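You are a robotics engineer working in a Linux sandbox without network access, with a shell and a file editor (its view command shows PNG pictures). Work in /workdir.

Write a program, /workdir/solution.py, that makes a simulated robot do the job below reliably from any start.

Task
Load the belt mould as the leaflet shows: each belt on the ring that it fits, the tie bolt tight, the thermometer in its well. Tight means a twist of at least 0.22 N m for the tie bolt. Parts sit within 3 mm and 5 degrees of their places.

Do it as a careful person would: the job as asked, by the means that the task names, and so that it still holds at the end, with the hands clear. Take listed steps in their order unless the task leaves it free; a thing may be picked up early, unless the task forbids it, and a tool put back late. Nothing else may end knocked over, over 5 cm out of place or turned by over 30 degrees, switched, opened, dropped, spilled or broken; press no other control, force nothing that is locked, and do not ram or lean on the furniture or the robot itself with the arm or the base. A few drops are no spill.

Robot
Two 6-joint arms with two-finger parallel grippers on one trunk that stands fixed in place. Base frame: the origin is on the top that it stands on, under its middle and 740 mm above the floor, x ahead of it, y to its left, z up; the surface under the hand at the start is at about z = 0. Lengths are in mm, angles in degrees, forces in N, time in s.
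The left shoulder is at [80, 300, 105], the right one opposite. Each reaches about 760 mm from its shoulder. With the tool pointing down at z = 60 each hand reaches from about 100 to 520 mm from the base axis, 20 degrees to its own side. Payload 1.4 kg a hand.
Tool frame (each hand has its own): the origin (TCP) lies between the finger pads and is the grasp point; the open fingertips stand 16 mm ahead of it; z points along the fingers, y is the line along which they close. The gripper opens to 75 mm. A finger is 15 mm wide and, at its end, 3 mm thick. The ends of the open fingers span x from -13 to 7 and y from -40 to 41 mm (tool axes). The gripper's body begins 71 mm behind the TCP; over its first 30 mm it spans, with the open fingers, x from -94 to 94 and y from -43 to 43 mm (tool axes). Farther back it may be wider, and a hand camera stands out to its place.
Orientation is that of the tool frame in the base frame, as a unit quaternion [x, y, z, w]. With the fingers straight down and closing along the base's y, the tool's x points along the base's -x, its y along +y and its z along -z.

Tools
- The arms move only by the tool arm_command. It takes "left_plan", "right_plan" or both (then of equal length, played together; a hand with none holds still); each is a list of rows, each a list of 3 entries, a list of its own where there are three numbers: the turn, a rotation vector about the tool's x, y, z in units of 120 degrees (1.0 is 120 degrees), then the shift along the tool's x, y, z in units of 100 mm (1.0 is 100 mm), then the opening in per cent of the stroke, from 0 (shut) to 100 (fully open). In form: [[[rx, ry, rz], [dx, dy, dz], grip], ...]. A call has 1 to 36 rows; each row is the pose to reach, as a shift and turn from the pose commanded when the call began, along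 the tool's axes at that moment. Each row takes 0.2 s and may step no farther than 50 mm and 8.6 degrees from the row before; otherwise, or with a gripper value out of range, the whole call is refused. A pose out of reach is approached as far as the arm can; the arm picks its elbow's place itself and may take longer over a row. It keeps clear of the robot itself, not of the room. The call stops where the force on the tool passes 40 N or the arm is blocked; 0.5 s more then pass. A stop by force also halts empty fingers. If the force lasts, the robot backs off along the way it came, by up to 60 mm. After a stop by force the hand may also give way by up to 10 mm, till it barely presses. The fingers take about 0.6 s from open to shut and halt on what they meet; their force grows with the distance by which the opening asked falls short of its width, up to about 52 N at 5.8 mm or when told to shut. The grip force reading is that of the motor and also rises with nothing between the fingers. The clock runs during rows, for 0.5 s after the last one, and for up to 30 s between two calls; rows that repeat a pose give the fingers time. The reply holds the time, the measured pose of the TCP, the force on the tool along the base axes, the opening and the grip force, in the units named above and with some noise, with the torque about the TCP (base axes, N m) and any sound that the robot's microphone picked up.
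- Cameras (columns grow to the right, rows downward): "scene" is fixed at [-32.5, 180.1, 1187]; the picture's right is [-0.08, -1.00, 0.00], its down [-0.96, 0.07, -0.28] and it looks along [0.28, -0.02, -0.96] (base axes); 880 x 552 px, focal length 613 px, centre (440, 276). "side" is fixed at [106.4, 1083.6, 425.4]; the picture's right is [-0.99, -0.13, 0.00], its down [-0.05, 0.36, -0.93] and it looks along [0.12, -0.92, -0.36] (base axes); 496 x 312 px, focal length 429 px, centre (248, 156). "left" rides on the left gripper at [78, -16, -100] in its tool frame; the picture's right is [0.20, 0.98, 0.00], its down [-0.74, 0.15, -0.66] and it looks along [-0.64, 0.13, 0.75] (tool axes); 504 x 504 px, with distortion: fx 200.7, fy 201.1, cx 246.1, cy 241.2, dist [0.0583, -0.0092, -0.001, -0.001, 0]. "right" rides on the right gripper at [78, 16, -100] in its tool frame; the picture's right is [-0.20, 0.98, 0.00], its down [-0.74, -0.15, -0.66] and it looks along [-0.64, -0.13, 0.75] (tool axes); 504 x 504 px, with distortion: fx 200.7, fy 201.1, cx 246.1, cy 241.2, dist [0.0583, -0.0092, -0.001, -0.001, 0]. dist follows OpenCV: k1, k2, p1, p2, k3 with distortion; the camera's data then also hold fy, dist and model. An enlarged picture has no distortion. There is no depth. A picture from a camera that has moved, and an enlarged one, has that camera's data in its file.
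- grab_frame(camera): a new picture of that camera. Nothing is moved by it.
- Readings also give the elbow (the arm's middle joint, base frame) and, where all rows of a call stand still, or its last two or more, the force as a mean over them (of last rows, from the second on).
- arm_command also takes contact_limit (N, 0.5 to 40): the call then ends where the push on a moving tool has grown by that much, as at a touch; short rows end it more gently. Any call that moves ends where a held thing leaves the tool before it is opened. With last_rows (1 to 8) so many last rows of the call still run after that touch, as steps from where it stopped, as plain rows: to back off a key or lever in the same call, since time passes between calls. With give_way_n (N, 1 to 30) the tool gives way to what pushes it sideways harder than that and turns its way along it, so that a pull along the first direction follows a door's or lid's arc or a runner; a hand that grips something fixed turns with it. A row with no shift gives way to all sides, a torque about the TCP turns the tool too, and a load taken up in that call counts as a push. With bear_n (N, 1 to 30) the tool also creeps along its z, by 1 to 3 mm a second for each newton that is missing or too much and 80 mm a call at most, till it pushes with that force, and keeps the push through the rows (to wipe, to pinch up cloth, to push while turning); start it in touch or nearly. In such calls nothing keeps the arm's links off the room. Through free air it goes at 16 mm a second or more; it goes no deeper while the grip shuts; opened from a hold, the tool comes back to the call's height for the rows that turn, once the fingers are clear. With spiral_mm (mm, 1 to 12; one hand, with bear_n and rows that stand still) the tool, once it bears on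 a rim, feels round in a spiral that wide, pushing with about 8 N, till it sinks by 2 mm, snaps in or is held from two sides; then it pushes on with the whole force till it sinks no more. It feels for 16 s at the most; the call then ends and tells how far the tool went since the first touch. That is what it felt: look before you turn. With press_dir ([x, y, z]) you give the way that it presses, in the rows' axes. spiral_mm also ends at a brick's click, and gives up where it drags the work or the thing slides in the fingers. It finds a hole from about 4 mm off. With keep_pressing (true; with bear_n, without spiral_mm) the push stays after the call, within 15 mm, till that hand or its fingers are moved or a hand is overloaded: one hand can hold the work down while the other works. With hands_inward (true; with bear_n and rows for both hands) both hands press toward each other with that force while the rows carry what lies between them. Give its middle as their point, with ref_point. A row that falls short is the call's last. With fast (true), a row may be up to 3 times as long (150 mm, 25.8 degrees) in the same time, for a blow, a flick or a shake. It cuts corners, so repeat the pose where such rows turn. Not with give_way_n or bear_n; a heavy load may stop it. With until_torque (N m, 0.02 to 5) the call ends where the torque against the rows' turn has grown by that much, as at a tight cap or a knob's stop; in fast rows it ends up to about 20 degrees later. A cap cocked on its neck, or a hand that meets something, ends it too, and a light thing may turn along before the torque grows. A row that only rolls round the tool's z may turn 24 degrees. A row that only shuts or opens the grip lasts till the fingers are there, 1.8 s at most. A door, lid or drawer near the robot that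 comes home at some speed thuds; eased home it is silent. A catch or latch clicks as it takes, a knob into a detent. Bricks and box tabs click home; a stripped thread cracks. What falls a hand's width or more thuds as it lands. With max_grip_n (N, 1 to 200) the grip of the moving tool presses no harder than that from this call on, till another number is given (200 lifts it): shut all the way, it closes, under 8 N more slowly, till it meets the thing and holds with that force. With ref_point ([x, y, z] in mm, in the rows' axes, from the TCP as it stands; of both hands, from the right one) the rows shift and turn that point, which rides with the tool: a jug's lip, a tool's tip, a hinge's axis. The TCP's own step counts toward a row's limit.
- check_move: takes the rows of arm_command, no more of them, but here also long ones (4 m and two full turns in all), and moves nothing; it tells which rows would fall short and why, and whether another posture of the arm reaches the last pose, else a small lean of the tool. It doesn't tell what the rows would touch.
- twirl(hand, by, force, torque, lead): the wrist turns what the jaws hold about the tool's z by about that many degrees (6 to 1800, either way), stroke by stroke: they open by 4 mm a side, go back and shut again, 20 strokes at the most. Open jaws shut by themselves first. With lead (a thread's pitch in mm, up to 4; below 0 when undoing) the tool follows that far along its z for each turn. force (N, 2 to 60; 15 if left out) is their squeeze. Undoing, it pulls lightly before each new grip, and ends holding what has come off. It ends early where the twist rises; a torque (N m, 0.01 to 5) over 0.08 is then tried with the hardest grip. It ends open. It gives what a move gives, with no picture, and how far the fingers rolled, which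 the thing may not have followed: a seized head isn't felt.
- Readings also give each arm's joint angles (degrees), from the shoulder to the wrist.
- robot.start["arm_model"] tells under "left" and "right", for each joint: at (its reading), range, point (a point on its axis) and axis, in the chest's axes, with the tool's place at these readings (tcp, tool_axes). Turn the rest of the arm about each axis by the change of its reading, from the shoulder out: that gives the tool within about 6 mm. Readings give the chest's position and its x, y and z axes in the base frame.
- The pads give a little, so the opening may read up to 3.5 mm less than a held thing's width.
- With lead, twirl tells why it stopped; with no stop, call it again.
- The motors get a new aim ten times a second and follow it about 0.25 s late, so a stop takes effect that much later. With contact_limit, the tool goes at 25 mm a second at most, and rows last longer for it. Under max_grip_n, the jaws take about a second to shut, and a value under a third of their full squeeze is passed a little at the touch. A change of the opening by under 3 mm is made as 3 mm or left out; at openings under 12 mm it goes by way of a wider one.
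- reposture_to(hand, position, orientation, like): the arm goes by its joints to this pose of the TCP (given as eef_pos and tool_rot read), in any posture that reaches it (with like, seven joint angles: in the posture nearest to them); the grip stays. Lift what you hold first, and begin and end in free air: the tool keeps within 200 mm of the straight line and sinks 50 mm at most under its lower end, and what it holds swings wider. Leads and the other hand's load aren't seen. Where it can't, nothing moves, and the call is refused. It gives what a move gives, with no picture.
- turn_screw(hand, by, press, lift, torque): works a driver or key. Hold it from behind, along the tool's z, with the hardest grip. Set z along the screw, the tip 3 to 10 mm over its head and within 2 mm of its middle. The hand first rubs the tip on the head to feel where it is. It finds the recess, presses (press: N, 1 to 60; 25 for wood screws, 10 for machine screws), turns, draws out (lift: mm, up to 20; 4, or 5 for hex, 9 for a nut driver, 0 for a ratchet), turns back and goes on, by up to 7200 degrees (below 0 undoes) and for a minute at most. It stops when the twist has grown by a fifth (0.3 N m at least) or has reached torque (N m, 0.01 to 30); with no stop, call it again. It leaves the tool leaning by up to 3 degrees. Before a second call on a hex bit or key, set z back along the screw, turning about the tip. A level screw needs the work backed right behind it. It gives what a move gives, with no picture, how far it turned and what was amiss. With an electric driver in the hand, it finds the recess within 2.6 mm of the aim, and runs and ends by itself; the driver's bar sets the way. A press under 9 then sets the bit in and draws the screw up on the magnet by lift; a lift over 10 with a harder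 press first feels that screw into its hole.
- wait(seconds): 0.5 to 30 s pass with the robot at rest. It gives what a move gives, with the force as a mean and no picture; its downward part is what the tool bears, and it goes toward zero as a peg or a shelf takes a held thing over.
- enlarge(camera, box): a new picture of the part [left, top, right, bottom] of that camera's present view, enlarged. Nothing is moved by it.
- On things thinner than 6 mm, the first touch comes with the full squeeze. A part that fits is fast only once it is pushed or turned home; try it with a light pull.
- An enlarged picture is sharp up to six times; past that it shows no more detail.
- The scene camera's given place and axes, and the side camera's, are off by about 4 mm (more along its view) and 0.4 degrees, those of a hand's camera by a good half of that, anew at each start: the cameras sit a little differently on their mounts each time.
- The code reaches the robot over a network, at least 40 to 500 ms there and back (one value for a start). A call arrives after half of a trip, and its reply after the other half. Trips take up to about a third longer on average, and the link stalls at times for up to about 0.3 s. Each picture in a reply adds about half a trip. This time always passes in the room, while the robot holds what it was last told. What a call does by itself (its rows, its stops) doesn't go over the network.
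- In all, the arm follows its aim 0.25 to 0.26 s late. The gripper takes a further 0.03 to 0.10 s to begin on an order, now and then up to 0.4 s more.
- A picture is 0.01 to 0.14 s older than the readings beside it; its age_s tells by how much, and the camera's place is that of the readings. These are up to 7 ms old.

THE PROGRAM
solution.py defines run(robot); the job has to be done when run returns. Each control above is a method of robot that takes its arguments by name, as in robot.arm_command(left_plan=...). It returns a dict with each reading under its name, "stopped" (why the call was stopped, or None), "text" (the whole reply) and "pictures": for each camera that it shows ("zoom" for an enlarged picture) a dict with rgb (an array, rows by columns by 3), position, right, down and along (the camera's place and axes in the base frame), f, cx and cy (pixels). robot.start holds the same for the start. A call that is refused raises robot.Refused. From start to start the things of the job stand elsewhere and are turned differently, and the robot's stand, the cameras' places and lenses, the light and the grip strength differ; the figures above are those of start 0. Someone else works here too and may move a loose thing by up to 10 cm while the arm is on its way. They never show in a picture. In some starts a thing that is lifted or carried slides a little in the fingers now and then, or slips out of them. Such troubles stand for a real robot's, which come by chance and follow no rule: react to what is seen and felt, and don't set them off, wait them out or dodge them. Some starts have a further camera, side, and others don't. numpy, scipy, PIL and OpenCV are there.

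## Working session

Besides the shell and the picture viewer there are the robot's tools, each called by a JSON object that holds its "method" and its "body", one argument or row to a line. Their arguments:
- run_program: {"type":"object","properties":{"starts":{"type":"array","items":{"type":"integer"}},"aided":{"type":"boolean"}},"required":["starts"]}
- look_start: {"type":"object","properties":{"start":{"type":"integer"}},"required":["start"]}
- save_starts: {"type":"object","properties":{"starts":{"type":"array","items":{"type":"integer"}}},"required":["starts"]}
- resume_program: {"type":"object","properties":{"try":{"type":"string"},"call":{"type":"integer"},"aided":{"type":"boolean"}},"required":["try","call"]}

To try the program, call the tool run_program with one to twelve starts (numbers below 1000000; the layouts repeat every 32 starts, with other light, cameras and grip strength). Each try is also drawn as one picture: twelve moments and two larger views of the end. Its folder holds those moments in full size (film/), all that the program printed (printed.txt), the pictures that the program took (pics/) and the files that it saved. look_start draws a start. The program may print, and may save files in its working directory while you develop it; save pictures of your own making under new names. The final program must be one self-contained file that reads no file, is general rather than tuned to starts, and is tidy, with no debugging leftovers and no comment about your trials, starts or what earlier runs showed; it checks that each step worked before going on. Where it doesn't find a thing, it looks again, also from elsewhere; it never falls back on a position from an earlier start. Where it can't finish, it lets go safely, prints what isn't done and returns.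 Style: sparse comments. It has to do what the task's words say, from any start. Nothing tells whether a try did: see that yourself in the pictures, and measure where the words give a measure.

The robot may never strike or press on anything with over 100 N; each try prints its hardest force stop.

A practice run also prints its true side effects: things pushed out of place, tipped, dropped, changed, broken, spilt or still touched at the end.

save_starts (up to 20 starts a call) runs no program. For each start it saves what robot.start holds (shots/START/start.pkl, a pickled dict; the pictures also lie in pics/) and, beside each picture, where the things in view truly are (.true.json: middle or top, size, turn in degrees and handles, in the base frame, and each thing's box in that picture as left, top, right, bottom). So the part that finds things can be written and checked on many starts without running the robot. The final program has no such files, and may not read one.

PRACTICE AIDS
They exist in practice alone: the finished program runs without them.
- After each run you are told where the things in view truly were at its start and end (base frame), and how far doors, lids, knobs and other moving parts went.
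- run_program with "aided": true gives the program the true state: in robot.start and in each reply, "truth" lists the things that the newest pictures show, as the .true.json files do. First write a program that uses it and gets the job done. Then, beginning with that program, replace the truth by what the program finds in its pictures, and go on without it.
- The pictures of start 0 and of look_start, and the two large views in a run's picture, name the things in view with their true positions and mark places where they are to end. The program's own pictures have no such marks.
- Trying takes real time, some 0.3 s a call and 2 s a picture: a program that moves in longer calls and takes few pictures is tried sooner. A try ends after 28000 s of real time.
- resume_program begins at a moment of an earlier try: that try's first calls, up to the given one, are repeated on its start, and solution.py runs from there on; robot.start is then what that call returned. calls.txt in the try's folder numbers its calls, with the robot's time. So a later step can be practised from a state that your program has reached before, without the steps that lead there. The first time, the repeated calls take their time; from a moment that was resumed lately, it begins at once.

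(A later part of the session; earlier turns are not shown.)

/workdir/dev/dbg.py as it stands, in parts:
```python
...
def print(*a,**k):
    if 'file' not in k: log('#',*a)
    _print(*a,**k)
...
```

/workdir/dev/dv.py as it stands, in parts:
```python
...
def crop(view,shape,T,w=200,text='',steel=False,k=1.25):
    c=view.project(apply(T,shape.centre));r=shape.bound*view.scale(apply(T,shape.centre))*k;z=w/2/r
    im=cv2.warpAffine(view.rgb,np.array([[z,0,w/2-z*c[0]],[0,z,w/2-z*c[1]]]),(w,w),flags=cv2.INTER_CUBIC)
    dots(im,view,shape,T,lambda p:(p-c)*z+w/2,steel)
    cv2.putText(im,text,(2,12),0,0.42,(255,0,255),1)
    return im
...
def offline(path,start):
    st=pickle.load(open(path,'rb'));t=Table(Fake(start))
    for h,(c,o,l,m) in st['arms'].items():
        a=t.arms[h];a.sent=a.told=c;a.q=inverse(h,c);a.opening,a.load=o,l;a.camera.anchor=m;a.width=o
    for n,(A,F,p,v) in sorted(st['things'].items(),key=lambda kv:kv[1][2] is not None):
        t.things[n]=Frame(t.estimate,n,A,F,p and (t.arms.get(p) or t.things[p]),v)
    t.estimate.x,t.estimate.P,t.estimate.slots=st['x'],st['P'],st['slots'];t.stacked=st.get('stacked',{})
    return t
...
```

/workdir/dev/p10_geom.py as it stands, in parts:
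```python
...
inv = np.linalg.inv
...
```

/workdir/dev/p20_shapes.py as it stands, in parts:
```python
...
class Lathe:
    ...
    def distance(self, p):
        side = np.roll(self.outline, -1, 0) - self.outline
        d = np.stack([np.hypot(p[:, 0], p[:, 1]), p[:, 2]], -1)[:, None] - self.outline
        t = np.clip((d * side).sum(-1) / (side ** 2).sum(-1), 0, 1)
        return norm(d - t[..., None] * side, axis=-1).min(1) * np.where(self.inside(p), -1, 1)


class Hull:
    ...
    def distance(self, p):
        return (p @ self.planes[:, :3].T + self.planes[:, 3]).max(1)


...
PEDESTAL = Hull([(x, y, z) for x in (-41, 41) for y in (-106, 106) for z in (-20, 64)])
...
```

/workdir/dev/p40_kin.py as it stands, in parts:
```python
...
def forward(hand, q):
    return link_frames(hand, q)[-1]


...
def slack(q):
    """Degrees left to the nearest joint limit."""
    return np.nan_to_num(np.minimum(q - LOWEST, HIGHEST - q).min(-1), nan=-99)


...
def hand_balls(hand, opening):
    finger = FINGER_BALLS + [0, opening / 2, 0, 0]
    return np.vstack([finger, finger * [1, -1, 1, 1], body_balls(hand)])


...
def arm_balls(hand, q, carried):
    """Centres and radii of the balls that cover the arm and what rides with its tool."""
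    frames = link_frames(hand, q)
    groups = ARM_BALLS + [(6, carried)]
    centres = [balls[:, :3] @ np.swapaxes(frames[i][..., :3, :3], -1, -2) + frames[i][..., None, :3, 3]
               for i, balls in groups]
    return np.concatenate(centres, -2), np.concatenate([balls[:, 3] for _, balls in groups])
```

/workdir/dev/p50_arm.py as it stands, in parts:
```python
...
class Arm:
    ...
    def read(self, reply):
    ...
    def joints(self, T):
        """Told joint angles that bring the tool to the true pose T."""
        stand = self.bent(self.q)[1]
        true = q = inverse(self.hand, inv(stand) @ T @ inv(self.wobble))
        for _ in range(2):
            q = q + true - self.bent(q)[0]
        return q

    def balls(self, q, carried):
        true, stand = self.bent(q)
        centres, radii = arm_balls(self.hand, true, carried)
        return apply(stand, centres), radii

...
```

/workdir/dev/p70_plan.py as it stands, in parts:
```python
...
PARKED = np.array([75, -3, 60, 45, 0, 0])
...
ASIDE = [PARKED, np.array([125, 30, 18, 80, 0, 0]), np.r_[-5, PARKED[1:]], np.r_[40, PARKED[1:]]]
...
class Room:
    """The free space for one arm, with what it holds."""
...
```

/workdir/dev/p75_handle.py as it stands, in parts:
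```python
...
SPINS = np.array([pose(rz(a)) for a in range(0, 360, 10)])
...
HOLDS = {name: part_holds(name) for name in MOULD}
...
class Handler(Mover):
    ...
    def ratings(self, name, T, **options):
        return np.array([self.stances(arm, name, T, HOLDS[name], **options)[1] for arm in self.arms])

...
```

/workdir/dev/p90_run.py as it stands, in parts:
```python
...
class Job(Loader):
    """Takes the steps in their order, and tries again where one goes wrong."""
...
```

{"method": "run_program", "body": {
  "starts": [257,264,265,267,269,270,271,273,275,276,277,278]
}}

```text
start 257: the program ran to its end; ended at 1576 s after 578 calls; force stops 0; side effects: none; picture: runs/051_start257/film.png
truly, at the start (base frame, mm): largest mould ring middle [119.0, -4.0, 13.0], turned 142.0 degrees; uncured belt middle [516.0, -229.0, 6.0], turned -44.0 degrees; large mould ring middle [436.0, -5.0, 13.0], turned -72.0 degrees; uncured belt middle [182.0, -209.0, 6.0], turned -152.0 degrees; medium mould ring middle [201.0, 74.0, 13.0], turned -67.0 degrees; uncured belt middle [627.0, -342.0, 6.0], turned 178.0 degrees; small mould ring middle [283.0, -287.0, 13.0], turned -63.0 degrees; uncured belt middle [593.0, -143.0, 6.0], turned 36.0 degrees; smallest mould ring middle [192.0, -93.0, 13.0], turned -158.0 degrees; uncured belt middle [342.0, -393.0, 6.0], turned -3.0 degrees; mould cover middle [242.0, 262.0, 10.0], turned -71.0 degrees; thrust collar middle [319.0, 152.0, 8.0], turned 70.0 degrees; dial thermometer middle [493.0, -182.0, 34.0], turned 106.0 degrees; tie bolt middle [544.0, -386.0, 12.0], turned 122.0 degrees; mould base middle [357.0, -138.0, 24.0], turned -45.0 degrees; medium box of flat belts middle [223.0,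 506.0, 50.0], turned -42.0 degrees
truly, at the end (base frame, mm): largest mould ring middle [357.0, -138.0, 31.0], turned 107.0 degrees; uncured belt middle [357.0, -139.0, 32.0], turned -24.0 degrees; large mould ring middle [357.0, -139.0, 52.0], turned -83.0 degrees; uncured belt middle [357.0, -139.0, 53.0], turned -130.0 degrees; medium mould ring middle [357.0, -139.0, 73.0], turned -108.0 degrees; uncured belt middle [357.0, -139.0, 74.0], turned -153.0 degrees; small mould ring middle [357.0, -138.0, 94.0], turned -33.0 degrees; uncured belt middle [357.0, -138.0, 95.0], turned 42.0 degrees; smallest mould ring middle [357.0, -138.0, 115.0], turned 172.0 degrees; uncured belt middle [356.0, -138.0, 116.0], turned 30.0 degrees; mould cover middle [356.0, -138.0, 132.0], turned -113.0 degrees; thrust collar middle [357.0, -137.0, 145.0], turned 37.0 degrees; dial thermometer middle [406.0, -187.0, 52.0], turned -84.0 degrees; tie bolt middle [357.0, -138.0, 94.0], turned 160.0 degrees; medium box of flat belts middle [223.0, 506.0, 50.0], turned -42.0 degrees
ring 60 was not where it had been seen
The mould is loaded.

start 264: the program ran to its end; ended at 1566 s after 487 calls; force stops 0; side effects: none; picture: runs/051_start264/film.png
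truly, at the start (base frame, mm): largest mould ring middle [421.0, 331.0, 13.0], turned -57.0 degrees; uncured belt middle [467.0, 53.0, 6.0], turned 120.0 degrees; large mould ring middle [474.0, 435.0, 13.0], turned -121.0 degrees; uncured belt middle [359.0, -176.0, 6.0], turned 66.0 degrees; medium mould ring middle [130.0, 479.0, 13.0], turned 172.0 degrees; uncured belt middle [260.0, -415.0, 6.0], turned -82.0 degrees; small mould ring middle [186.0, 90.0, 13.0], turned -43.0 degrees; uncured belt middle [445.0, 145.0, 6.0], turned 49.0 degrees; smallest mould ring middle [307.0, 293.0, 13.0], turned -5.0 degrees; uncured belt middle [332.0, -327.0, 6.0], turned 171.0 degrees; mould cover middle [369.0, 495.0, 10.0], turned -35.0 degrees; thrust collar middle [192.0, 259.0, 8.0], turned 22.0 degrees; dial thermometer middle [227.0, -27.0, 34.0], turned -30.0 degrees; tie bolt middle [445.0, 143.0, 17.0], turned 81.0 degrees; bolt holder middle [455.0, -230.0, 45.0], turned -90.0 degrees; mould base middle [305.0, 100.0, 24.0], turned -90.0 degrees
truly, at the end (base frame, mm): largest mould ring middle [305.0, 100.0, 31.0], turned -98.0 degrees; uncured belt middle [305.0, 100.0, 32.0], turned 117.0 degrees; large mould ring middle [305.0, 100.0, 52.0], turned 178.0 degrees; uncured belt middle [304.0, 101.0, 53.0], turned 108.0 degrees; medium mould ring middle [305.0, 101.0, 73.0], turned 42.0 degrees; uncured belt middle [305.0, 100.0, 74.0], turned 5.0 degrees; small mould ring middle [304.0, 101.0, 94.0], turned -22.0 degrees; uncured belt middle [304.0, 100.0, 95.0], turned 32.0 degrees; smallest mould ring middle [305.0, 100.0, 115.0], turned -43.0 degrees; uncured belt middle [305.0, 101.0, 116.0], turned -137.0 degrees; mould cover middle [305.0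, 100.0, 132.0], turned -106.0 degrees; thrust collar middle [305.0, 100.0, 145.0], turned -38.0 degrees; dial thermometer middle [306.0, 32.0, 52.0], turned -129.0 degrees; tie bolt middle [305.0, 100.0, 94.0], turned 76.0 degrees
ring 48 was not where it had been seen
The mould is loaded.

start 265: the program ran to its end; ended at 1564 s after 518 calls; force stops 0; side effects: none; picture: runs/051_start265/film.png
truly, at the start (base frame, mm): largest mould ring middle [210.0, 86.0, 13.0], turned -127.0 degrees; uncured belt middle [607.0, -279.0, 6.0], turned 141.0 degrees; large mould ring middle [233.0, -203.0, 13.0], turned -17.0 degrees; uncured belt middle [221.0, -316.0, 6.0], turned -26.0 degrees; medium mould ring middle [84.0, 76.0, 13.0], turned 52.0 degrees; uncured belt middle [428.0, -30.0, 6.0], turned 100.0 degrees; small mould ring middle [16.0, 127.0, 13.0], turned 115.0 degrees; uncured belt middle [147.0, -180.0, 6.0], turned 31.0 degrees; smallest mould ring middle [83.0, -46.0, 13.0], turned -32.0 degrees; uncured belt middle [351.0, -208.0, 6.0], turned 108.0 degrees; mould cover middle [144.0, 157.0, 10.0], turned -101.0 degrees; thrust collar middle [-26.0, -83.0, 8.0], turned 84.0 degrees; dial thermometer middle [497.0, -171.0, 34.0], turned -39.0 degrees; tie bolt middle [544.0, -219.0, 12.0], turned -165.0 degrees; leaflet middle [492.0, 173.0, 133.0], turned -49.0 degrees; bolt holder middle [619.0, -185.0, 45.0], turned -43.0 degrees
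truly, at the end (base frame, mm): largest mould ring middle [286.0, -68.0, 31.0], turned -145.0 degrees; uncured belt middle [286.0, -67.0, 32.0], turned 180.0 degrees; large mould ring middle [287.0, -68.0, 52.0], turned -7.0 degrees; uncured belt middle [287.0, -68.0, 53.0], turned 46.0 degrees; medium mould ring middle [287.0, -68.0, 73.0], turned 60.0 degrees; uncured belt middle [287.0, -68.0, 74.0], turned 105.0 degrees; small mould ring middle [287.0, -68.0, 94.0], turned 135.0 degrees; uncured belt middle [287.0, -68.0, 95.0], turned 53.0 degrees; smallest mould ring middle [287.0, -68.0, 115.0], turned -123.0 degrees; uncured belt middle [287.0, -68.0, 116.0], turned 138.0 degrees; mould cover middle [287.0, -68.0, 132.0], turned -161.0 degrees; thrust collar middle [287.0, -68.0, 145.0], turned 49.0 degrees; dial thermometer middle [335.0, -115.0, 52.0], turned 109.0 degrees; tie bolt middle [286.0, -67.0, 94.0], turned 149.0 degrees; medium box of flat belts middle [152.0, 576.0, 50.0], turned -42.0 degrees
ring 60 was not where it had been seen
right arm: stopped in row 5 (right hand): the held thing left the tool; the commanded pose is now the measured one
collar has slipped out of the hand
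bolt does not go into its hole
left arm: stopped in row 5 (left hand): the held thing left the tool; the commanded pose is now the measured one
thermometer has slipped out of the hand
The mould is loaded.

start 267: the program ran to its end; ended at 1360 s after 451 calls; force stops 0; side effects: none; picture: runs/051_start267/film.png
truly, at the start (base frame, mm): largest mould ring middle [421.0, 193.0, 13.0], turned -57.0 degrees; uncured belt middle [440.0, -357.0, 6.0], turned 77.0 degrees; large mould ring middle [433.0, 483.0, 13.0], turned -141.0 degrees; uncured belt middle [214.0, -355.0, 6.0], turned 78.0 degrees; medium mould ring middle [527.0, 364.0, 13.0], turned -126.0 degrees; uncured belt middle [588.0, -267.0, 6.0], turned -91.0 degrees; small mould ring middle [228.0, 391.0, 13.0], turned -3.0 degrees; uncured belt middle [337.0, -318.0, 6.0], turned -47.0 degrees; smallest mould ring middle [189.0, 122.0, 13.0], turned 134.0 degrees; uncured belt middle [430.0, -23.0, 6.0], turned 86.0 degrees; mould cover middle [269.0, 274.0, 10.0], turned -63.0 degrees; thrust collar middle [373.0, 305.0, 8.0], turned -72.0 degrees; dial thermometer middle [372.0, -361.0, 11.0], turned -56.0 degrees; tie bolt middle [296.0, -137.0, 12.0], turned -169.0 degrees; bolt holder middle [456.0, -236.0, 45.0], turned -90.0 degrees; mould base middle [305.0, 100.0, 24.0], turned -90.0 degrees
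truly, at the end (base frame, mm): largest mould ring middle [306.0, 100.0, 31.0], turned -77.0 degrees; uncured belt middle [306.0, 101.0, 32.0], turned 140.0 degrees; large mould ring middle [306.0, 101.0, 52.0], turned 169.0 degrees; uncured belt middle [306.0, 101.0, 53.0], turned -167.0 degrees; medium mould ring middle [306.0, 101.0, 73.0], turned -116.0 degrees; uncured belt middle [306.0, 100.0, 74.0], turned -28.0 degrees; small mould ring middle [306.0, 101.0, 94.0], turned -93.0 degrees; uncured belt middle [305.0, 101.0, 95.0], turned 19.0 degrees; smallest mould ring middle [305.0, 100.0, 115.0], turned 144.0 degrees; uncured belt middle [306.0, 100.0, 116.0], turned 79.0 degrees; mould cover middle [305.0, 100.0, 132.0], turned -114.0 degrees; thrust collar middle [305.0, 100.0, 145.0], turned -112.0 degrees; dial thermometer middle [306.0, 32.0, 52.0], turned -27.0 degrees; tie bolt middle [305.0, 100.0, 94.0], turned -148.0 degrees
right arm: ["row 3 (row 3: the arm would meet the robot's body; short by 6.0 mm and 1.0 degrees)"]
right arm: ["row 1 (row 1: the arm would meet the robot's body; short by 6.0 mm and 1.0 degrees)"]
The mould is loaded.

start 269: the program ran to its end; ended at 1530 s after 477 calls; force stops 0; side effects: none; picture: runs/051_start269/film.png
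truly, at the start (base frame, mm): largest mould ring middle [429.0, 197.0, 13.0], turned 162.0 degrees; uncured belt middle [279.0, -339.0, 6.0], turned -123.0 degrees; large mould ring middle [201.0, 168.0, 13.0], turned -9.0 degrees; uncured belt middle [350.0, -210.0, 6.0], turned -29.0 degrees; medium mould ring middle [183.0, 364.0, 13.0], turned -147.0 degrees; uncured belt middle [118.0, -101.0, 6.0], turned 104.0 degrees; small mould ring middle [286.0, 178.0, 13.0], turned -22.0 degrees; uncured belt middle [512.0, -169.0, 6.0], turned -171.0 degrees; smallest mould ring middle [449.0, 32.0, 13.0], turned 164.0 degrees; uncured belt middle [324.0, -128.0, 6.0], turned 4.0 degrees; mould cover middle [343.0, 380.0, 10.0], turned 90.0 degrees; thrust collar middle [445.0, 362.0, 8.0], turned 98.0 degrees; dial thermometer middle [176.0, -179.0, 12.0], turned -27.0 degrees; tie bolt middle [340.0, -471.0, 12.0], turned 43.0 degrees; bolt holder middle [455.0, -330.0, 45.0], turned -90.0 degrees; leaflet middle [649.0, 101.0, 133.0], turned -92.0 degrees
truly, at the end (base frame, mm): largest mould ring middle [306.0, 0.0, 31.0], turned 122.0 degrees; uncured belt middle [305.0, 0.0, 32.0], turned -58.0 degrees; large mould ring middle [305.0, 0.0, 52.0], turned -27.0 degrees; uncured belt middle [305.0, 0.0, 53.0], turned 6.0 degrees; medium mould ring middle [305.0, 0.0, 73.0], turned 94.0 degrees; uncured belt middle [305.0, -1.0, 74.0], turned 146.0 degrees; small mould ring middle [305.0, -1.0, 94.0], turned -41.0 degrees; uncured belt middle [305.0, -1.0, 95.0], turned -137.0 degrees; smallest mould ring middle [305.0, -1.0, 115.0], turned -166.0 degrees; uncured belt middle [304.0, -1.0, 116.0], turned 18.0 degrees; mould cover middle [305.0, -1.0, 132.0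], turned 18.0 degrees; thrust collar middle [305.0, -1.0, 145.0], turned 37.0 degrees; dial thermometer middle [306.0, -67.0, 52.0], turned 25.0 degrees; tie bolt middle [305.0, 0.0, 94.0], turned -32.0 degrees
ring 36 was not where it had been seen
The mould is loaded.

start 270: the program ran to its end; ended at 1411 s after 482 calls; force stops 0; side effects: none; picture: runs/051_start270/film.png
truly, at the start (base frame, mm): largest mould ring middle [637.0, 539.0, 13.0], turned 23.0 degrees; uncured belt middle [0.0, -188.0, 6.0], turned 73.0 degrees; large mould ring middle [300.0, 343.0, 13.0], turned 34.0 degrees; uncured belt middle [234.0, -56.0, 6.0], turned 166.0 degrees; medium mould ring middle [209.0, 391.0, 13.0], turned -124.0 degrees; uncured belt middle [176.0, -141.0, 6.0], turned 169.0 degrees; small mould ring middle [405.0, 439.0, 13.0], turned -22.0 degrees; uncured belt middle [183.0, 165.0, 6.0], turned 15.0 degrees; smallest mould ring middle [544.0, 372.0, 13.0], turned 179.0 degrees; uncured belt middle [131.0, 21.0, 6.0], turned 110.0 degrees; mould cover middle [653.0, 295.0, 10.0], turned 15.0 degrees; thrust collar middle [498.0, 297.0, 8.0], turned -7.0 degrees; dial thermometer middle [197.0, -62.0, 19.0], turned 99.0 degrees; tie bolt middle [386.0, -4.0, 12.0], turned 161.0 degrees; mould base middle [357.0, 138.0, 24.0], turned -135.0 degrees; roll of belting middle [170.0, -495.0, 20.0], turned 45.0 degrees
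truly, at the end (base frame, mm): largest mould ring middle [358.0, 137.0, 31.0], turned -25.0 degrees; uncured belt middle [357.0, 137.0, 32.0], turned 75.0 degrees; large mould ring middle [358.0, 138.0, 52.0], turned -7.0 degrees; uncured belt middle [357.0, 137.0, 53.0], turned -152.0 degrees; medium mould ring middle [358.0, 138.0, 73.0], turned 156.0 degrees; uncured belt middle [358.0, 138.0, 74.0], turned -122.0 degrees; small mould ring middle [358.0, 138.0, 94.0], turned -74.0 degrees; uncured belt middle [358.0, 138.0, 95.0], turned 10.0 degrees; smallest mould ring middle [358.0, 138.0, 115.0], turned 138.0 degrees; uncured belt middle [358.0, 138.0, 116.0], turned 164.0 degrees; mould cover middle [358.0, 139.0, 132.0], turned -16.0 degrees; thrust collar middle [357.0, 138.0, 145.0], turned -39.0 degrees; dial thermometer middle [310.0, 90.0, 52.0], turned 91.0 degrees; tie bolt middle [357.0, 138.0, 94.0], turned 99.0 degrees
ring 42 was not where it had been seen
The mould is loaded.

start 271: the program ran to its end; ended at 2737 s after 1229 calls; force stops 0; side effects: none; picture: runs/051_start271/film.png
truly, at the start (base frame, mm): largest mould ring middle [224.0, 598.0, 13.0], turned -40.0 degrees; uncured belt middle [281.0, -380.0, 6.0], turned -94.0 degrees; large mould ring middle [468.0, 111.0, 13.0], turned -83.0 degrees; uncured belt middle [326.0, -42.0, 6.0], turned 78.0 degrees; medium mould ring middle [222.0, 264.0, 13.0], turned 147.0 degrees; uncured belt middle [629.0, -239.0, 6.0], turned -175.0 degrees; small mould ring middle [183.0, 87.0, 13.0], turned -132.0 degrees; uncured belt middle [216.0, -61.0, 6.0], turned 28.0 degrees; smallest mould ring middle [381.0, 236.0, 13.0], turned -5.0 degrees; uncured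 belt middle [370.0, -251.0, 6.0], turned 178.0 degrees; mould cover middle [431.0, 410.0, 10.0], turned -1.0 degrees; thrust collar middle [343.0, 323.0, 8.0], turned 45.0 degrees; dial thermometer middle [389.0, -233.0, 14.0], turned 150.0 degrees; tie bolt middle [406.0, -26.0, 17.0], turned -75.0 degrees; bolt holder middle [435.0, -149.0, 45.0], turned -100.0 degrees; mould base middle [305.0, 100.0, 24.0], turned -90.0 degrees
truly, at the end (base frame, mm): largest mould ring middle [305.0, 100.0, 31.0], turned -141.0 degrees; uncured belt middle [305.0, 99.0, 32.0], turned -21.0 degrees; large mould ring middle [305.0, 99.0, 52.0], turned -108.0 degrees; uncured belt middle [305.0, 99.0, 53.0], turned 84.0 degrees; medium mould ring middle [305.0, 99.0, 73.0], turned 97.0 degrees; uncured belt middle [304.0, 99.0, 74.0], turned -121.0 degrees; small mould ring middle [304.0, 98.0, 94.0], turned -111.0 degrees; uncured belt middle [305.0, 98.0, 95.0], turned 58.0 degrees; smallest mould ring middle [304.0, 99.0, 115.0], turned -35.0 degrees; uncured belt middle [370.0, -251.0, 6.0], turned 178.0 degrees; mould cover middle [431.0, 410.0, 10.0], turned -1.0 degrees; thrust collar middle [343.0, 323.0, 8.0], turned 45.0 degrees; dial thermometer middle [389.0, -233.0, 14.0], turned 150.0 degrees; tie bolt middle [243.0, -169.0, 12.0], turned -55.0 degrees
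belt 36 is not seen in its place
belt 36 is not seen in its place
belt 36 is not seen in its place
belt 36 is not seen in its place
belt 36 is not seen in its place
belt 36 is not seen in its place
belt 36 is not seen in its place
belt 36 is not seen in its place
belt 36 is not seen in its place
belt 36 is not seen in its place
Not done: stack belt 36, stack cover, stack collar, insert bolt, confirm bolt, tighten bolt, insert thermometer, confirm thermometer

start 273: the program ran to its end; ended at 1323 s after 451 calls; force stops 0; side effects: none; picture: runs/051_start273/film.png
truly, at the start (base frame, mm): largest mould ring middle [156.0, 243.0, 13.0], turned 154.0 degrees; uncured belt middle [250.0, -166.0, 6.0], turned -96.0 degrees; large mould ring middle [190.0, 143.0, 13.0], turned -109.0 degrees; uncured belt middle [373.0, -261.0, 6.0], turned -85.0 degrees; medium mould ring middle [246.0, 351.0, 13.0], turned -171.0 degrees; uncured belt middle [113.0, -55.0, 6.0], turned -153.0 degrees; small mould ring middle [393.0, -38.0, 13.0], turned -42.0 degrees; uncured belt middle [201.0, -34.0, 6.0], turned -91.0 degrees; smallest mould ring middle [186.0, 35.0, 13.0], turned -122.0 degrees; uncured belt middle [449.0, 222.0, 6.0], turned -110.0 degrees; mould cover middle [411.0, 294.0, 10.0], turned -34.0 degrees; thrust collar middle [340.0, 495.0, 8.0], turned -111.0 degrees; dial thermometer middle [334.0, -83.0, 19.0], turned -104.0 degrees; tie bolt middle [321.0, -202.0, 12.0], turned -8.0 degrees; bolt holder middle [455.0, -230.0, 45.0], turned -90.0 degrees; mould base middle [305.0, 100.0, 24.0], turned -90.0 degrees
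truly, at the end (base frame, mm): largest mould ring middle [305.0, 100.0, 31.0], turned 114.0 degrees; uncured belt middle [305.0, 100.0, 32.0], turned -81.0 degrees; large mould ring middle [305.0, 99.0, 52.0], turned -99.0 degrees; uncured belt middle [305.0, 99.0, 53.0], turned -31.0 degrees; medium mould ring middle [304.0, 99.0, 73.0], turned 164.0 degrees; uncured belt middle [305.0, 99.0, 74.0], turned -111.0 degrees; small mould ring middle [304.0, 99.0, 94.0], turned -42.0 degrees; uncured belt middle [305.0, 100.0, 95.0], turned -60.0 degrees; smallest mould ring middle [304.0, 100.0, 115.0], turned -92.0 degrees; uncured belt middle [304.0, 100.0, 116.0], turned -140.0 degrees; mould cover middle [305.0, 100.0, 132.0], turned -65.0 degrees; thrust collar middle [305.0, 100.0, 145.0], turned 169.0 degrees; dial thermometer middle [305.0, 33.0, 52.0], turned -102.0 degrees; tie bolt middle [305.0, 100.0, 94.0], turned -161.0 degrees
ring 48 was not where it had been seen
The mould is loaded.

start 275: the program ran to its end; ended at 1803 s after 838 calls; force stops 0; side effects: none; picture: runs/051_start275/film.png
truly, at the start (base frame, mm): largest mould ring middle [446.0, 235.0, 13.0], turned -71.0 degrees; uncured belt middle [303.0, 27.0, 6.0], turned 39.0 degrees; large mould ring middle [296.0, 513.0, 13.0], turned 20.0 degrees; uncured belt middle [588.0, -170.0, 6.0], turned 179.0 degrees; medium mould ring middle [452.0, 525.0, 13.0], turned 105.0 degrees; uncured belt middle [198.0, -155.0, 6.0], turned -108.0 degrees; small mould ring middle [438.0, 106.0, 13.0], turned -171.0 degrees; uncured belt middle [394.0, 7.0, 6.0], turned -131.0 degrees; smallest mould ring middle [143.0, 216.0, 13.0], turned 110.0 degrees; uncured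 belt middle [291.0, -187.0, 6.0], turned -179.0 degrees; mould cover middle [313.0, 595.0, 10.0], turned -40.0 degrees; thrust collar middle [327.0, 408.0, 8.0], turned -108.0 degrees; dial thermometer middle [406.0, -78.0, 34.0], turned -58.0 degrees; tie bolt middle [220.0, -31.0, 12.0], turned 82.0 degrees; mould base middle [305.0, 200.0, 24.0], turned -90.0 degrees; bolt holder middle [455.0, -130.0, 45.0], turned -90.0 degrees
truly, at the end (base frame, mm): largest mould ring middle [305.0, 200.0, 31.0], turned -81.0 degrees; uncured belt middle [304.0, 200.0, 32.0], turned 59.0 degrees; large mould ring middle [305.0, 200.0, 52.0], turned -40.0 degrees; uncured belt middle [370.0, 136.0, 22.0], turned -131.0 degrees; medium mould ring middle [452.0, 525.0, 13.0], turned 105.0 degrees; uncured belt middle [198.0, -155.0, 6.0], turned -108.0 degrees; small mould ring middle [438.0, 106.0, 13.0], turned -171.0 degrees; uncured belt middle [394.0, 7.0, 6.0], turned -131.0 degrees; smallest mould ring middle [143.0, 216.0, 13.0], turned 110.0 degrees; uncured belt middle [291.0, -187.0, 6.0], turned -179.0 degrees; mould cover middle [313.0, 595.0, 10.0], turned -40.0 degrees; thrust collar middle [327.0, 408.0, 8.0], turned -108.0 degrees; dial thermometer middle [406.0, -78.0, 34.0], turned -58.0 degrees; tie bolt middle [220.0, -31.0, 12.0], turned 82.0 degrees
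right arm: stopped in row 18 (right hand): the held thing left the tool; the commanded pose is now the measured one
belt 54 has slipped out of the hand
belt 54 is not seen in its place
belt 54 is not seen in its place
belt 54 is not seen in its place
belt 54 is not seen in its place
belt 54 is not seen in its place
belt 54 is not seen in its place
belt 54 is not seen in its place
belt 54 is not seen in its place
Not done: stack belt 54, stack ring 48, stack belt 48, stack ring 42, stack belt 42, stack ring 36, stack belt 36, stack cover, stack collar, insert bolt, confirm bolt, tighten bolt, insert thermometer, confirm thermometer

start 276: the program ran to its end; ended at 1526 s after 513 calls; force stops 0; side effects: none; picture: runs/051_start276/film.png
truly, at the start (base frame, mm): largest mould ring middle [352.0, 392.0, 13.0], turned -107.0 degrees; uncured belt middle [135.0, 23.0, 6.0], turned 12.0 degrees; large mould ring middle [311.0, -93.0, 13.0], turned -151.0 degrees; uncured belt middle [423.0, -80.0, 6.0], turned -126.0 degrees; medium mould ring middle [252.0, 262.0, 13.0], turned 136.0 degrees; uncured belt middle [93.0, -61.0, 6.0], turned -164.0 degrees; small mould ring middle [120.0, 166.0, 13.0], turned 59.0 degrees; uncured belt middle [302.0, -184.0, 6.0], turned 11.0 degrees; smallest mould ring middle [360.0, 525.0, 13.0], turned 59.0 degrees; uncured belt middle [375.0, -415.0, 6.0], turned 16.0 degrees; mould cover middle [205.0, 357.0, 10.0], turned -25.0 degrees; thrust collar middle [449.0, 24.0, 8.0], turned 90.0 degrees; dial thermometer middle [519.0, -66.0, 34.0], turned -26.0 degrees; tie bolt middle [292.0, -363.0, 12.0], turned 148.0 degrees; bolt holder middle [455.0, -230.0, 45.0], turned -90.0 degrees; mould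 base middle [305.0, 100.0, 24.0], turned -90.0 degrees
truly, at the end (base frame, mm): largest mould ring middle [305.0, 100.0, 31.0], turned -167.0 degrees; uncured belt middle [305.0, 99.0, 32.0], turned 45.0 degrees; large mould ring middle [305.0, 100.0, 52.0], turned -131.0 degrees; uncured belt middle [306.0, 100.0, 53.0], turned -97.0 degrees; medium mould ring middle [306.0, 100.0, 73.0], turned 86.0 degrees; uncured belt middle [306.0, 99.0, 74.0], turned -122.0 degrees; small mould ring middle [305.0, 100.0, 94.0], turned 49.0 degrees; uncured belt middle [305.0, 100.0, 95.0], turned 38.0 degrees; smallest mould ring middle [305.0, 100.0, 115.0], turned -20.0 degrees; uncured belt middle [305.0, 100.0, 116.0], turned 99.0 degrees; mould cover middle [304.0, 100.0, 132.0], turned -125.0 degrees; thrust collar middle [304.0, 100.0, 145.0], turned 110.0 degrees; dial thermometer middle [306.0, 33.0, 52.0], turned 66.0 degrees; tie bolt middle [305.0, 100.0, 94.0], turned -175.0 degrees
The mould is loaded.

start 277: the program ran to its end; ended at 695 s after 239 calls; force stops 0; side effects: none; picture: runs/051_start277/film.png
truly, at the start (base frame, mm): largest mould ring middle [505.0, 458.0, 13.0], turned -148.0 degrees; uncured belt middle [164.0, -11.0, 6.0], turned -116.0 degrees; large mould ring middle [207.0, 360.0, 13.0], turned 17.0 degrees; uncured belt middle [245.0, -391.0, 6.0], turned -70.0 degrees; medium mould ring middle [371.0, 289.0, 13.0], turned 130.0 degrees; uncured belt middle [289.0, -276.0, 6.0], turned -14.0 degrees; small mould ring middle [449.0, 213.0, 13.0], turned -8.0 degrees; uncured belt middle [304.0, -125.0, 6.0], turned 87.0 degrees; smallest mould ring middle [167.0, 246.0, 13.0], turned 5.0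 degrees; uncured belt middle [411.0, 25.0, 6.0], turned -88.0 degrees; mould cover middle [310.0, 544.0, 10.0], turned 82.0 degrees; thrust collar middle [328.0, 486.0, 8.0], turned 110.0 degrees; dial thermometer middle [400.0, -415.0, 34.0], turned 127.0 degrees; tie bolt middle [427.0, -186.0, 18.0], turned -59.0 degrees; bolt holder middle [455.0, -230.0, 45.0], turned -90.0 degrees; mould base middle [305.0, 100.0, 24.0], turned -90.0 degrees
truly, at the end (base frame, mm): largest mould ring middle [305.0, 100.0, 31.0], turned 151.0 degrees; uncured belt middle [305.0, 99.0, 32.0], turned -86.0 degrees; large mould ring middle [305.0, 99.0, 52.0], turned -73.0 degrees; uncured belt middle [305.0, 99.0, 53.0], turned 21.0 degrees; medium mould ring middle [306.0, 99.0, 73.0], turned 90.0 degrees; uncured belt middle [306.0, 99.0, 74.0], turned 38.0 degrees; small mould ring middle [305.0, 99.0, 94.0], turned -39.0 degrees; uncured belt middle [305.0, 99.0, 95.0], turned 104.0 degrees; smallest mould ring middle [133.0, 289.0, 13.0], turned 10.0 degrees; uncured belt middle [411.0, 25.0, 6.0], turned -88.0 degrees; mould cover middle [310.0, 544.0, 10.0], turned 82.0 degrees; thrust collar middle [328.0, 486.0, 8.0], turned 110.0 degrees; dial thermometer middle [400.0, -415.0, 34.0], turned 127.0 degrees; tie bolt middle [427.0, -186.0, 18.0], turned -59.0 degrees
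ring 36 was not where it had been seen
right arm: ['row 1 (row 1: the arm would meet the other arm; short by 12.0 mm and 0.0 degrees)']
left arm: ['row 4 (row 4: the arm would meet the other arm; short by 4.0 mm and 0.0 degrees)']
right arm: ['row 3 (row 3: the arm would meet the other arm; short by 5.0 mm and 3.0 degrees)']
left arm: ['row 3 (row 3: the arm would meet the other arm; short by 4.0 mm and 0.0 degrees)']
right arm: ['row 3 (row 3: the arm would meet the other arm; short by 4.0 mm and 3.0 degrees)']
left arm: ['row 3 (row 3: the arm would meet the other arm; short by 5.0 mm and 0.0 degrees)']
right arm: ['row 34 (row 34: the arm would meet the other arm; short by 4.0 mm and 0.0 degrees)']
no hand can take ring 36
no hand can take ring 36
Not done: stack ring 36, stack belt 36, stack cover, stack collar, insert bolt, confirm bolt, tighten bolt, insert thermometer, confirm thermometer

start 278: the program ran to its end; ended at 1328 s after 452 calls; force stops 0; side effects: none; picture: runs/051_start278/film.png
truly, at the start (base frame, mm): largest mould ring middle [276.0, 589.0, 13.0], turned 17.0 degrees; uncured belt middle [264.0, 5.0, 6.0], turned 175.0 degrees; large mould ring middle [316.0, 438.0, 13.0], turned 54.0 degrees; uncured belt middle [128.0, -188.0, 6.0], turned 172.0 degrees; medium mould ring middle [535.0, 523.0, 13.0], turned 169.0 degrees; uncured belt middle [517.0, -208.0, 6.0], turned -5.0 degrees; small mould ring middle [173.0, 485.0, 13.0], turned 31.0 degrees; uncured belt middle [152.0, -78.0, 6.0], turned -41.0 degrees; smallest mould ring middle [440.0, 425.0, 13.0], turned 19.0 degrees; uncured belt middle [289.0, -178.0, 6.0], turned 74.0 degrees; mould cover middle [400.0, 537.0, 10.0], turned 60.0 degrees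; thrust collar middle [248.0, 346.0, 8.0], turned 154.0 degrees; dial thermometer middle [374.0, -271.0, 34.0], turned 69.0 degrees; tie bolt middle [412.0, 58.0, 12.0], turned -10.0 degrees; mould base middle [305.0, 200.0, 24.0], turned -90.0 degrees; bolt holder middle [364.0, -126.0, 45.0], turned -85.0 degrees
truly, at the end (base frame, mm): largest mould ring middle [305.0, 200.0, 31.0], turned -53.0 degrees; uncured belt middle [305.0, 200.0, 32.0], turned -145.0 degrees; large mould ring middle [305.0, 200.0, 52.0], turned 4.0 degrees; uncured belt middle [305.0, 200.0, 53.0], turned -126.0 degrees; medium mould ring middle [305.0, 200.0, 73.0], turned 121.0 degrees; uncured belt middle [305.0, 200.0, 74.0], turned 48.0 degrees; small mould ring middle [305.0, 200.0, 94.0], turned -49.0 degrees; uncured belt middle [305.0, 200.0, 95.0], turned 13.0 degrees; smallest mould ring middle [305.0, 200.0, 115.0], turned -22.0 degrees; uncured belt middle [305.0, 200.0, 116.0], turned 113.0 degrees; mould cover middle [305.0, 200.0, 132.0], turned -1.0 degrees; thrust collar middle [305.0, 200.0, 145.0], turned 104.0 degrees; dial thermometer middle [305.0, 132.0, 52.0], turned -170.0 degrees; tie bolt middle [305.0, 200.0, 94.0], turned 103.0 degrees
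The mould is loaded.
```

```bash
cd /workdir; sed -n '/stack ring 36/,$p' runs/051_start277/log.txt | cut -c1-200 | head -70
```

```text
 676 c194 >> stack ring 36
 676 c194 plan ring 36 0.1s direct [0.1 0.2] stations 0
 676 c194 pick ring 36 left axis [-0.2  0.  -1. ] at [ 1.8  0.  26.7]
 681 c196   settle left 1 err [-0.5 -0.2 -0.3] 0.1 q [-22. -34. 139.  69.   6. -41.] F [-0.7, 1.2, -0.4] w 39.8 dr [-0.   0.   0.  -0.   0.  -0.2]
 682 c197    see left ring 36 OK sup 0.95 sh 1.00 moved [-0.1  0.3 -0.2] 0.1
 685 c198   settle left 2 err [-0.9 -0.  -0.1] 0.2 q [-22. -34. 145.  62.   6. -41.] F [0.0, 0.6, 0.5] w 39.8 dr [-0.  -0.   0.  -0.   0.  -0.1]
 686 c199    see left ring 36 no sup 0.01 sh 1.00 moved [-0.1 -0.  -0.1] 0.0
 687 c199    see left ring 36 no sup 0.06 sh 0.96 moved [-14.9  15.8   0.1] 0.1
 690 c200    see left ring 36 OK sup 0.83 sh 1.00 moved [-0.  -0.2  0. ] 0.0
 690 c200 survey left 1s [('ring 36', array([134., 286.,  13.]))] missing []
 690 c200 # ring 36 was not where it had been seen
 690 c200 >> recover ring 36 was not where it had been seen 1
 693 c201   settle left 5 err [-0.1 -0.1  0.5] 0.1 q [-22. -35. 139.  70.   6. -41.] F [-0.7, 0.1, -0.8] w 39.8 dr [-0.  -0.   0.   0.   0.  -0.1]
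 694 c202   grip (27.3,) {} 27.4 0.0
 694 c202 checkpoint 202
 694 c202 >> stack ring 36
 694 c202 plan ring 36 0.2s direct [0.1 0.2] stations 0
 694 c202 pick ring 36 right axis [-0.8  0.  -0.6] at [14.3  0.  21.3]
 709 c206   settle right 1 err [ 3.5 -0.7  6. ] 1.2 q [ 73.  53.  46.  47.  41. -44.] F [-0.4, -5.6, -0.4] w 40.3 dr [ 0. -0. -0.  0.  0.  0.]
 710 c207    see right ring 36 OK sup 0.87 sh 1.00 moved [-3.7 -0.4  0.8] 0.4
 711 c208 # right arm: ['row 1 (row 1: the arm would meet the other arm; short by 12.0 mm and 0.0 degrees)']
 711 c208 >> recover right arm: ['row 1 (row 1: the arm would meet the other arm; short by 12.0 mm and 0.0 degrees)'] 2
 712 c209 # left arm: ['row 4 (row 4: the arm would meet the other arm; short by 4.0 mm and 0.0 degrees)']
 712 c209 >> recover left arm: ['row 4 (row 4: the arm would meet the other arm; short by 4.0 mm and 0.0 degrees)'] 3
 714 c211 checkpoint 211
 714 c211 >> stack ring 36
 714 c211 plan ring 36 0.3s direct [0.1 0.3] stations 0
 715 c211 pick ring 36 right axis [-0.7  0.  -0.7] at [13.1  0.  22.6]
 716 c212 # right arm: ['row 3 (row 3: the arm would meet the other arm; short by 5.0 mm and 3.0 degrees)']
 716 c212 >> recover right arm: ['row 3 (row 3: the arm would meet the other arm; short by 5.0 mm and 3.0 degrees)'] 4
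 717 c213 # left arm: ['row 3 (row 3: the arm would meet the other arm; short by 4.0 mm and 0.0 degrees)']
 717 c213 >> recover left arm: ['row 3 (row 3: the arm would meet the other arm; short by 4.0 mm and 0.0 degrees)'] 5
 718 c215 checkpoint 215
 718 c215 >> stack ring 36
 718 c215 plan ring 36 0.2s direct [0.1 0.3] stations 0
 718 c215 pick ring 36 right axis [-0.7  0.  -0.7] at [13.1  0.  22.6]
 719 c216 # right arm: ['row 3 (row 3: the arm would meet the other arm; short by 4.0 mm and 3.0 degrees)']
 719 c216 >> recover right arm: ['row 3 (row 3: the arm would meet the other arm; short by 4.0 mm and 3.0 degrees)'] 6
 720 c217   settle left 4 err [-0.6  0.4 -5.8] 0.2 q [75.  5. 44. 55.  0.  0.] F [0.2, -2.2, -5.0] w 39.8 dr [-0.  0.  0.  0. -0. -0.]
 721 c218 checkpoint 218
 721 c218 >> stack ring 36
 721 c218 plan ring 36 0.2s direct [0.1 0.3] stations 0
 721 c218 pick ring 36 right axis [-0.7  0.  -0.7] at [13.1  0.  22.6]
 723 c219 # left arm: ['row 3 (row 3: the arm would meet the other arm; short by 5.0 mm and 0.0 degrees)']
 723 c219 >> recover left arm: ['row 3 (row 3: the arm would meet the other arm; short by 5.0 mm and 0.0 degrees)'] 7
 726 c221   settle right 5 err [-3.2  0.1 -5.1] 1.0 q [ 73.  55.  35.  55.  42. -43.] F [3.3, 7.7, 2.5] w 40.3 dr [0. 0. 0. 0. 0. 0.]
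 726 c221 checkpoint 221
 726 c221 >> stack ring 36
 727 c221 plan ring 36 0.3s direct [0.1 0.3] stations 0
 727 c221 pick ring 36 right axis [-0.7  0.  -0.7] at [13.1  0.  22.6]
 736 c223 # right arm: ['row 34 (row 34: the arm would meet the other arm; short by 4.0 mm and 0.0 degrees)']
 736 c223 >> recover right arm: ['row 34 (row 34: the arm would meet the other arm; short by 4.0 mm and 0.0 degrees)'] 8
 738 c224   settle left 5 err [ 2.2  4.3 -4.6] 0.9 q [75.  8. 38. 58.  0.  0.] F [0.3, 1.6, 3.5] w 39.8 dr [-0.  0.  0.  0. -0. -0.]
 739 c225 checkpoint 225
 739 c225 >> inspect ring 36
 748 c228   settle right 1 err [-3.   1.  -8.5] 1.2 q [ 75.  20.  86.  36.  17. -16.] F [-0.1, 1.0, -1.4] w 40.3 dr [0.  0.  0.  0.1 0.  0. ]
 750 c229    see right fingers OK sup 0.71 sh 1.00 moved [ 0.  -0.  -0.1] 0.0
 750 c229    see right ring 36 OK sup 0.64 sh 1.00 moved [ 0.  -0.4 -0.4] 0.1
 752 c230    see right ring 36 OK sup 0.95 sh 1.00 moved [0.1 0.5 0.1] 0.1
 752 c230 >> stack ring 36
 753 c230 plan ring 36 1.7s direct [0.1 0.3] stations 11
 754 c230 # no hand can take ring 36
 754 c230 >> recover no hand can take ring 36 9
 757 c231   settle left 6 err [ 1.5 -1.1 -0.1] 0.5 q [75.  5. 40. 56. -0. -1.] F [-0.5, -0.7, -2.2] w 39.8 dr [-0.  -0.   0.1  0.1 -0.  -0.1]
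 757 c231 checkpoint 231
 757 c231 >> inspect ring 36
 768 c235   settle right 1 err [-1.2  0.1 -0.2] 0.4 q [ 74.  19.  86.  36.  18. -17.] F [0.2, -1.4, -1.6] w 40.3 dr [ 0.   0.   0.   0.1  0.  -0. ]
 770 c236    see right fingers OK sup 0.73 sh 1.00 moved [-0.1  0.1  0.3] 0.0
 770 c236    see right ring 36 OK sup 0.69 sh 1.00 moved [-0.3 -0.3 -0.2] 0.0
 771 c237    see right ring 36 OK sup 0.94 sh 1.00 moved [-0.1  0.2 -0.2] 0.1
```

```bash
cd /workdir; grep -E "survey|>>" runs/051_start271/log.txt | cut -c1-170 | awk '{k=$3" "$4" "$6" "$7" "$8; if(k!=p) print; p=k}' | head -40; python - <<'E'
from PIL import Image
import glob
a=Image.open('/workdir/runs/051_start271/s014.jpg');b=Image.open(sorted(glob.glob('/workdir/runs/051_start275/s*.jpg'))[-1]);c=Image.open(sorted(glob.glob('/workdir/runs/051_start277/film/*'))[-1]).convert('RGB')
print(a.size,b.size,c.size,sorted(glob.glob('/workdir/runs/051_start277/film/*'))[-3:])
W=Image.new('RGB',(1400,880))
W.paste(a.resize((700,440)),(0,0));W.paste(b.resize((700,440)),(700,0));W.paste(Image.open('/workdir/runs/051_start277/film.png').crop((0,600,640,1000)).resize((700,440)),(0,440))
W.save('/workdir/m.png')
E
```

```text
   8 c2 >> look_from_above ['base', 'leaflet', 'ring 60', 'belt 60', 'ring 54', 'belt 54', 'ring 48', 'belt 48', 'ring 42', 'belt 42', 'ring 36', 'belt 36', 'cover', 'col
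  60 c14 survey scene 25s  missing ['belt 36']
  96 c26 survey scene 1s [] missing ['belt 36']
 244 c77 >> look_around ['ring 60', 'belt 60', 'ring 54', 'belt 54', 'ring 48', 'belt 48', 'ring 42', 'belt 42', 'ring 36', 'belt 36', 'cover', 'collar', 'bolt', 'thermom
 257 c81 survey left 0s [] missing ['belt 36']
 274 c88 survey right 0s [] missing ['belt 36']
 286 c92 survey left 0s [] missing ['belt 36']
 296 c96 survey right 0s [] missing ['belt 36']
 310 c103 survey left 0s [] missing ['belt 36']
 333 c114 survey right 0s [] missing ['belt 36']
 333 c114 >> stack ring 60
 482 c162 >> stack ring 54
 536 c182 >> lay_aside bolt
 564 c195 >> set_down right [ 169.1 -208.8    3.4]
 592 c206 >> stack belt 54
 645 c228 >> stack ring 48
 750 c272 >> stack ring 42
 841 c310 >> stack ring 36
 880 c327 >> look_from_above ['belt 36']
 900 c338 survey scene 1s [] missing ['belt 36']
 955 c374 >> look_around ['belt 36']
 964 c378 survey right 1s [] missing ['belt 36']
 975 c382 survey left 0s [] missing ['belt 36']
 985 c386 survey right 0s [] missing ['belt 36']
 995 c390 survey left 1s [] missing ['belt 36']
1011 c397 survey right 0s [] missing ['belt 36']
1018 c401 survey left 0s [] missing ['belt 36']
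1041 c412 survey right 0s [] missing ['belt 36']
1041 c412 >> look_in_place belt 36
1050 c417 >> recover belt 36 is not seen in its place 1
1051 c418 >> look_from_above ['belt 36']
1070 c429 survey scene 1s [] missing ['belt 36']
1129 c465 >> look_around ['belt 36']
1139 c469 survey right 0s [] missing ['belt 36']
1149 c473 survey left 0s [] missing ['belt 36']
1159 c477 survey right 0s [] missing ['belt 36']
1169 c481 survey left 0s [] missing ['belt 36']
1185 c488 survey right 0s [] missing ['belt 36']
1192 c492 survey left 0s [] missing ['belt 36']
1215 c503 survey right 0s [] missing ['belt 36']
(2112, 1324) (2112, 1324) (640, 400) ['/workdir/runs/051_start277/film/09_465s.png', '/workdir/runs/051_start277/film/10_580s.png', '/workdir/runs/051_start277/film/11_695s.png']
```

View /workdir/m.png

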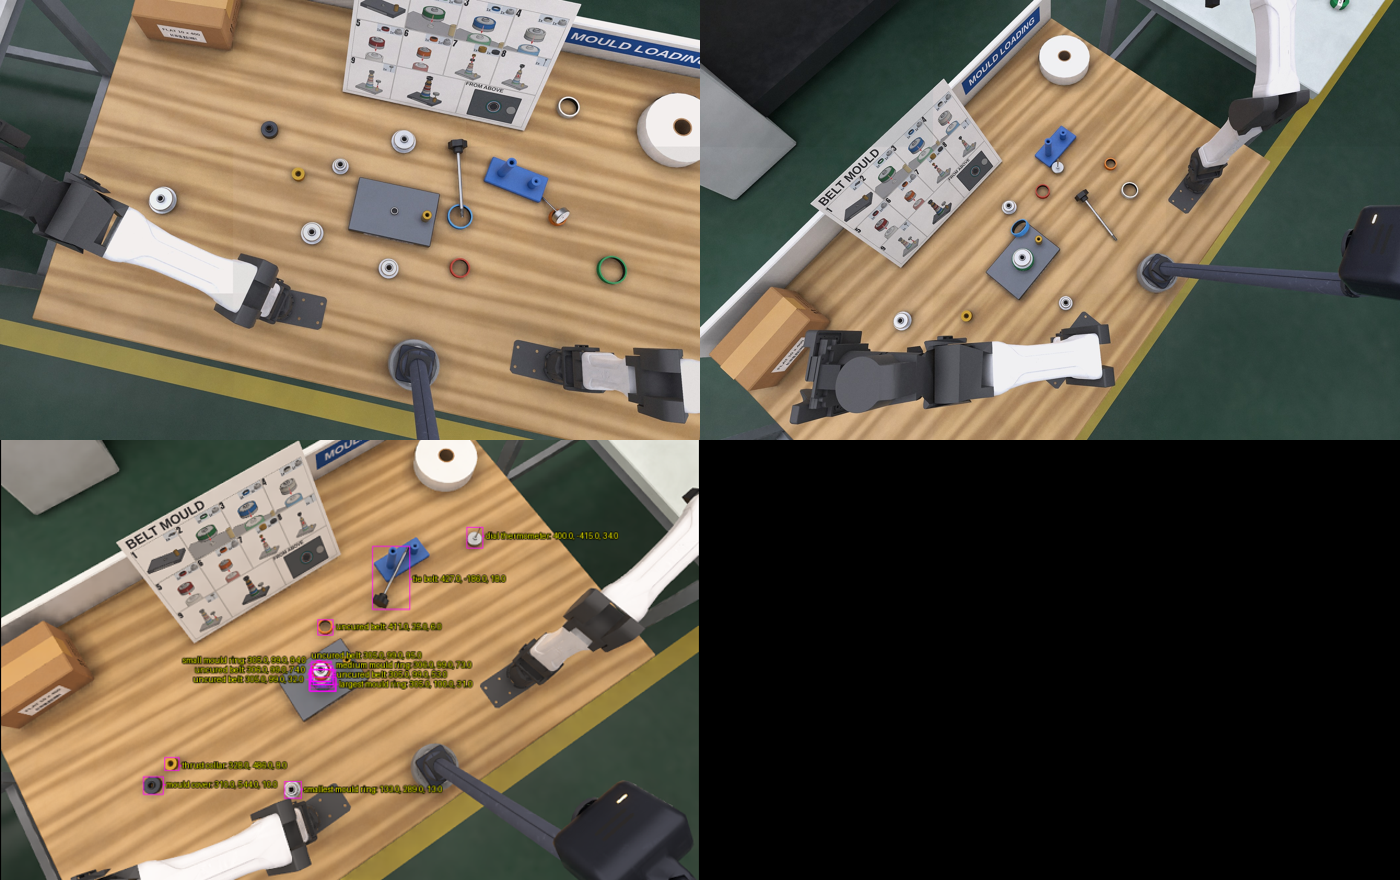

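```bash
cd /workdir; cat > dev/t104.py <<'E'
exec(open('/workdir/dev/dv.py').read())
t=offline('/workdir/runs/051_start277/ck_202.pkl',277);job=Job(t);L,R=job.arms
n='ring 36';print(t[n][:3,3],job.ratings(n,t[n])[:,:18].round(1))
print([forward('left',q)[:3,3].round() for q in ASIDE])
def gp(ql,qr):
    a,ra=L.balls(np.array(ql,float),hand_balls('left',40));b,rb=R.balls(np.array(qr,float),hand_balls('right',40))
    d=cdist(a,b)-ra[:,None]-rb;i,j=np.unravel_index(d.argmin(),d.shape);return round(d.min()),i,j
for ql,qr in (([75,-3,60,45,0,0],[73,53,46,47,41,-44]),([75,5,44,55,0,0],[73,55,35,55,42,-43]),([75,5,40,56,0,0],[75,20,86,36,17,-16])):
    print(gp(ql,qr),gp([125,30,18,80,0,0],qr),gp([142,45,18,80,0,0],qr))
for h in (0,2,4,6,8,10,12):
    hold=HOLDS[n][h];room=Room(t,L,hold.opening,[n],True);out=[]
    for S in SPINS:
        T=t[n]@S@inv(hold.T);q=L.joints(T)
        if slack(q)>2 and abs(T[2,1])<0.3:
            c,r=L.balls(q[None],room.carried);c=c[0];hand=c[12:]
            ua=(cdist(hand,c[:7])-r[:7]-r[12:,None]);ft=PEDESTAL.distance(hand-L.foot)-r[12:]
            out.append((round(min(ua.min(),ft.min())),round(ua.min()),int(ua.min(1).argmin())+12,round(ft.min()),q.round().tolist()))
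    print(-35+5*h,sorted(out)[-1:] )
print(len(arm_balls('left',PARKED,hand_balls('left',40))[1]))
E
python dev/t104.py
```

```text
[134.23 285.74   0.  ] [[inf inf inf inf inf inf inf inf inf inf inf inf inf inf inf inf inf inf]
 [inf inf inf inf inf inf inf inf inf inf inf inf inf inf inf inf 2.3 2. ]]
[array([165., 691., 459.]), array([-202.,  674.,  360.]), array([463., 265., 459.]), array([370., 560., 459.])]
(17, np.int64(0), np.int64(27)) (30, np.int64(0), np.int64(27)) (31, np.int64(0), np.int64(27))
(11, np.int64(0), np.int64(23)) (24, np.int64(0), np.int64(23)) (26, np.int64(0), np.int64(23))
(92, np.int64(2), np.int64(39)) (101, np.int64(0), np.int64(23)) (100, np.int64(0), np.int64(23))
-35 [(3, 3, 78, 10, [30.0, 3.0, 141.0, 70.0, -12.0, -16.0])]
-25 [(-3, -3, 78, 12, [21.0, -6.0, 143.0, 68.0, -9.0, -17.0])]
-15 [(-9, -9, 36, 12, [17.0, -18.0, 147.0, 66.0, -6.0, -21.0])]
-5 [(-13, -13, 36, 10, [8.0, -29.0, 150.0, 65.0, -2.0, -21.0])]
5 [(-19, -19, 79, 6, [-1.0, -41.0, 153.0, 65.0, 1.0, -20.0])]
15 [(-26, -26, 36, 1, [-10.0, -54.0, 155.0, 67.0, 7.0, -28.0])]
25 [(-32, -32, 76, -3, [-22.0, -68.0, 158.0, 70.0, 12.0, -29.0])]
82
```

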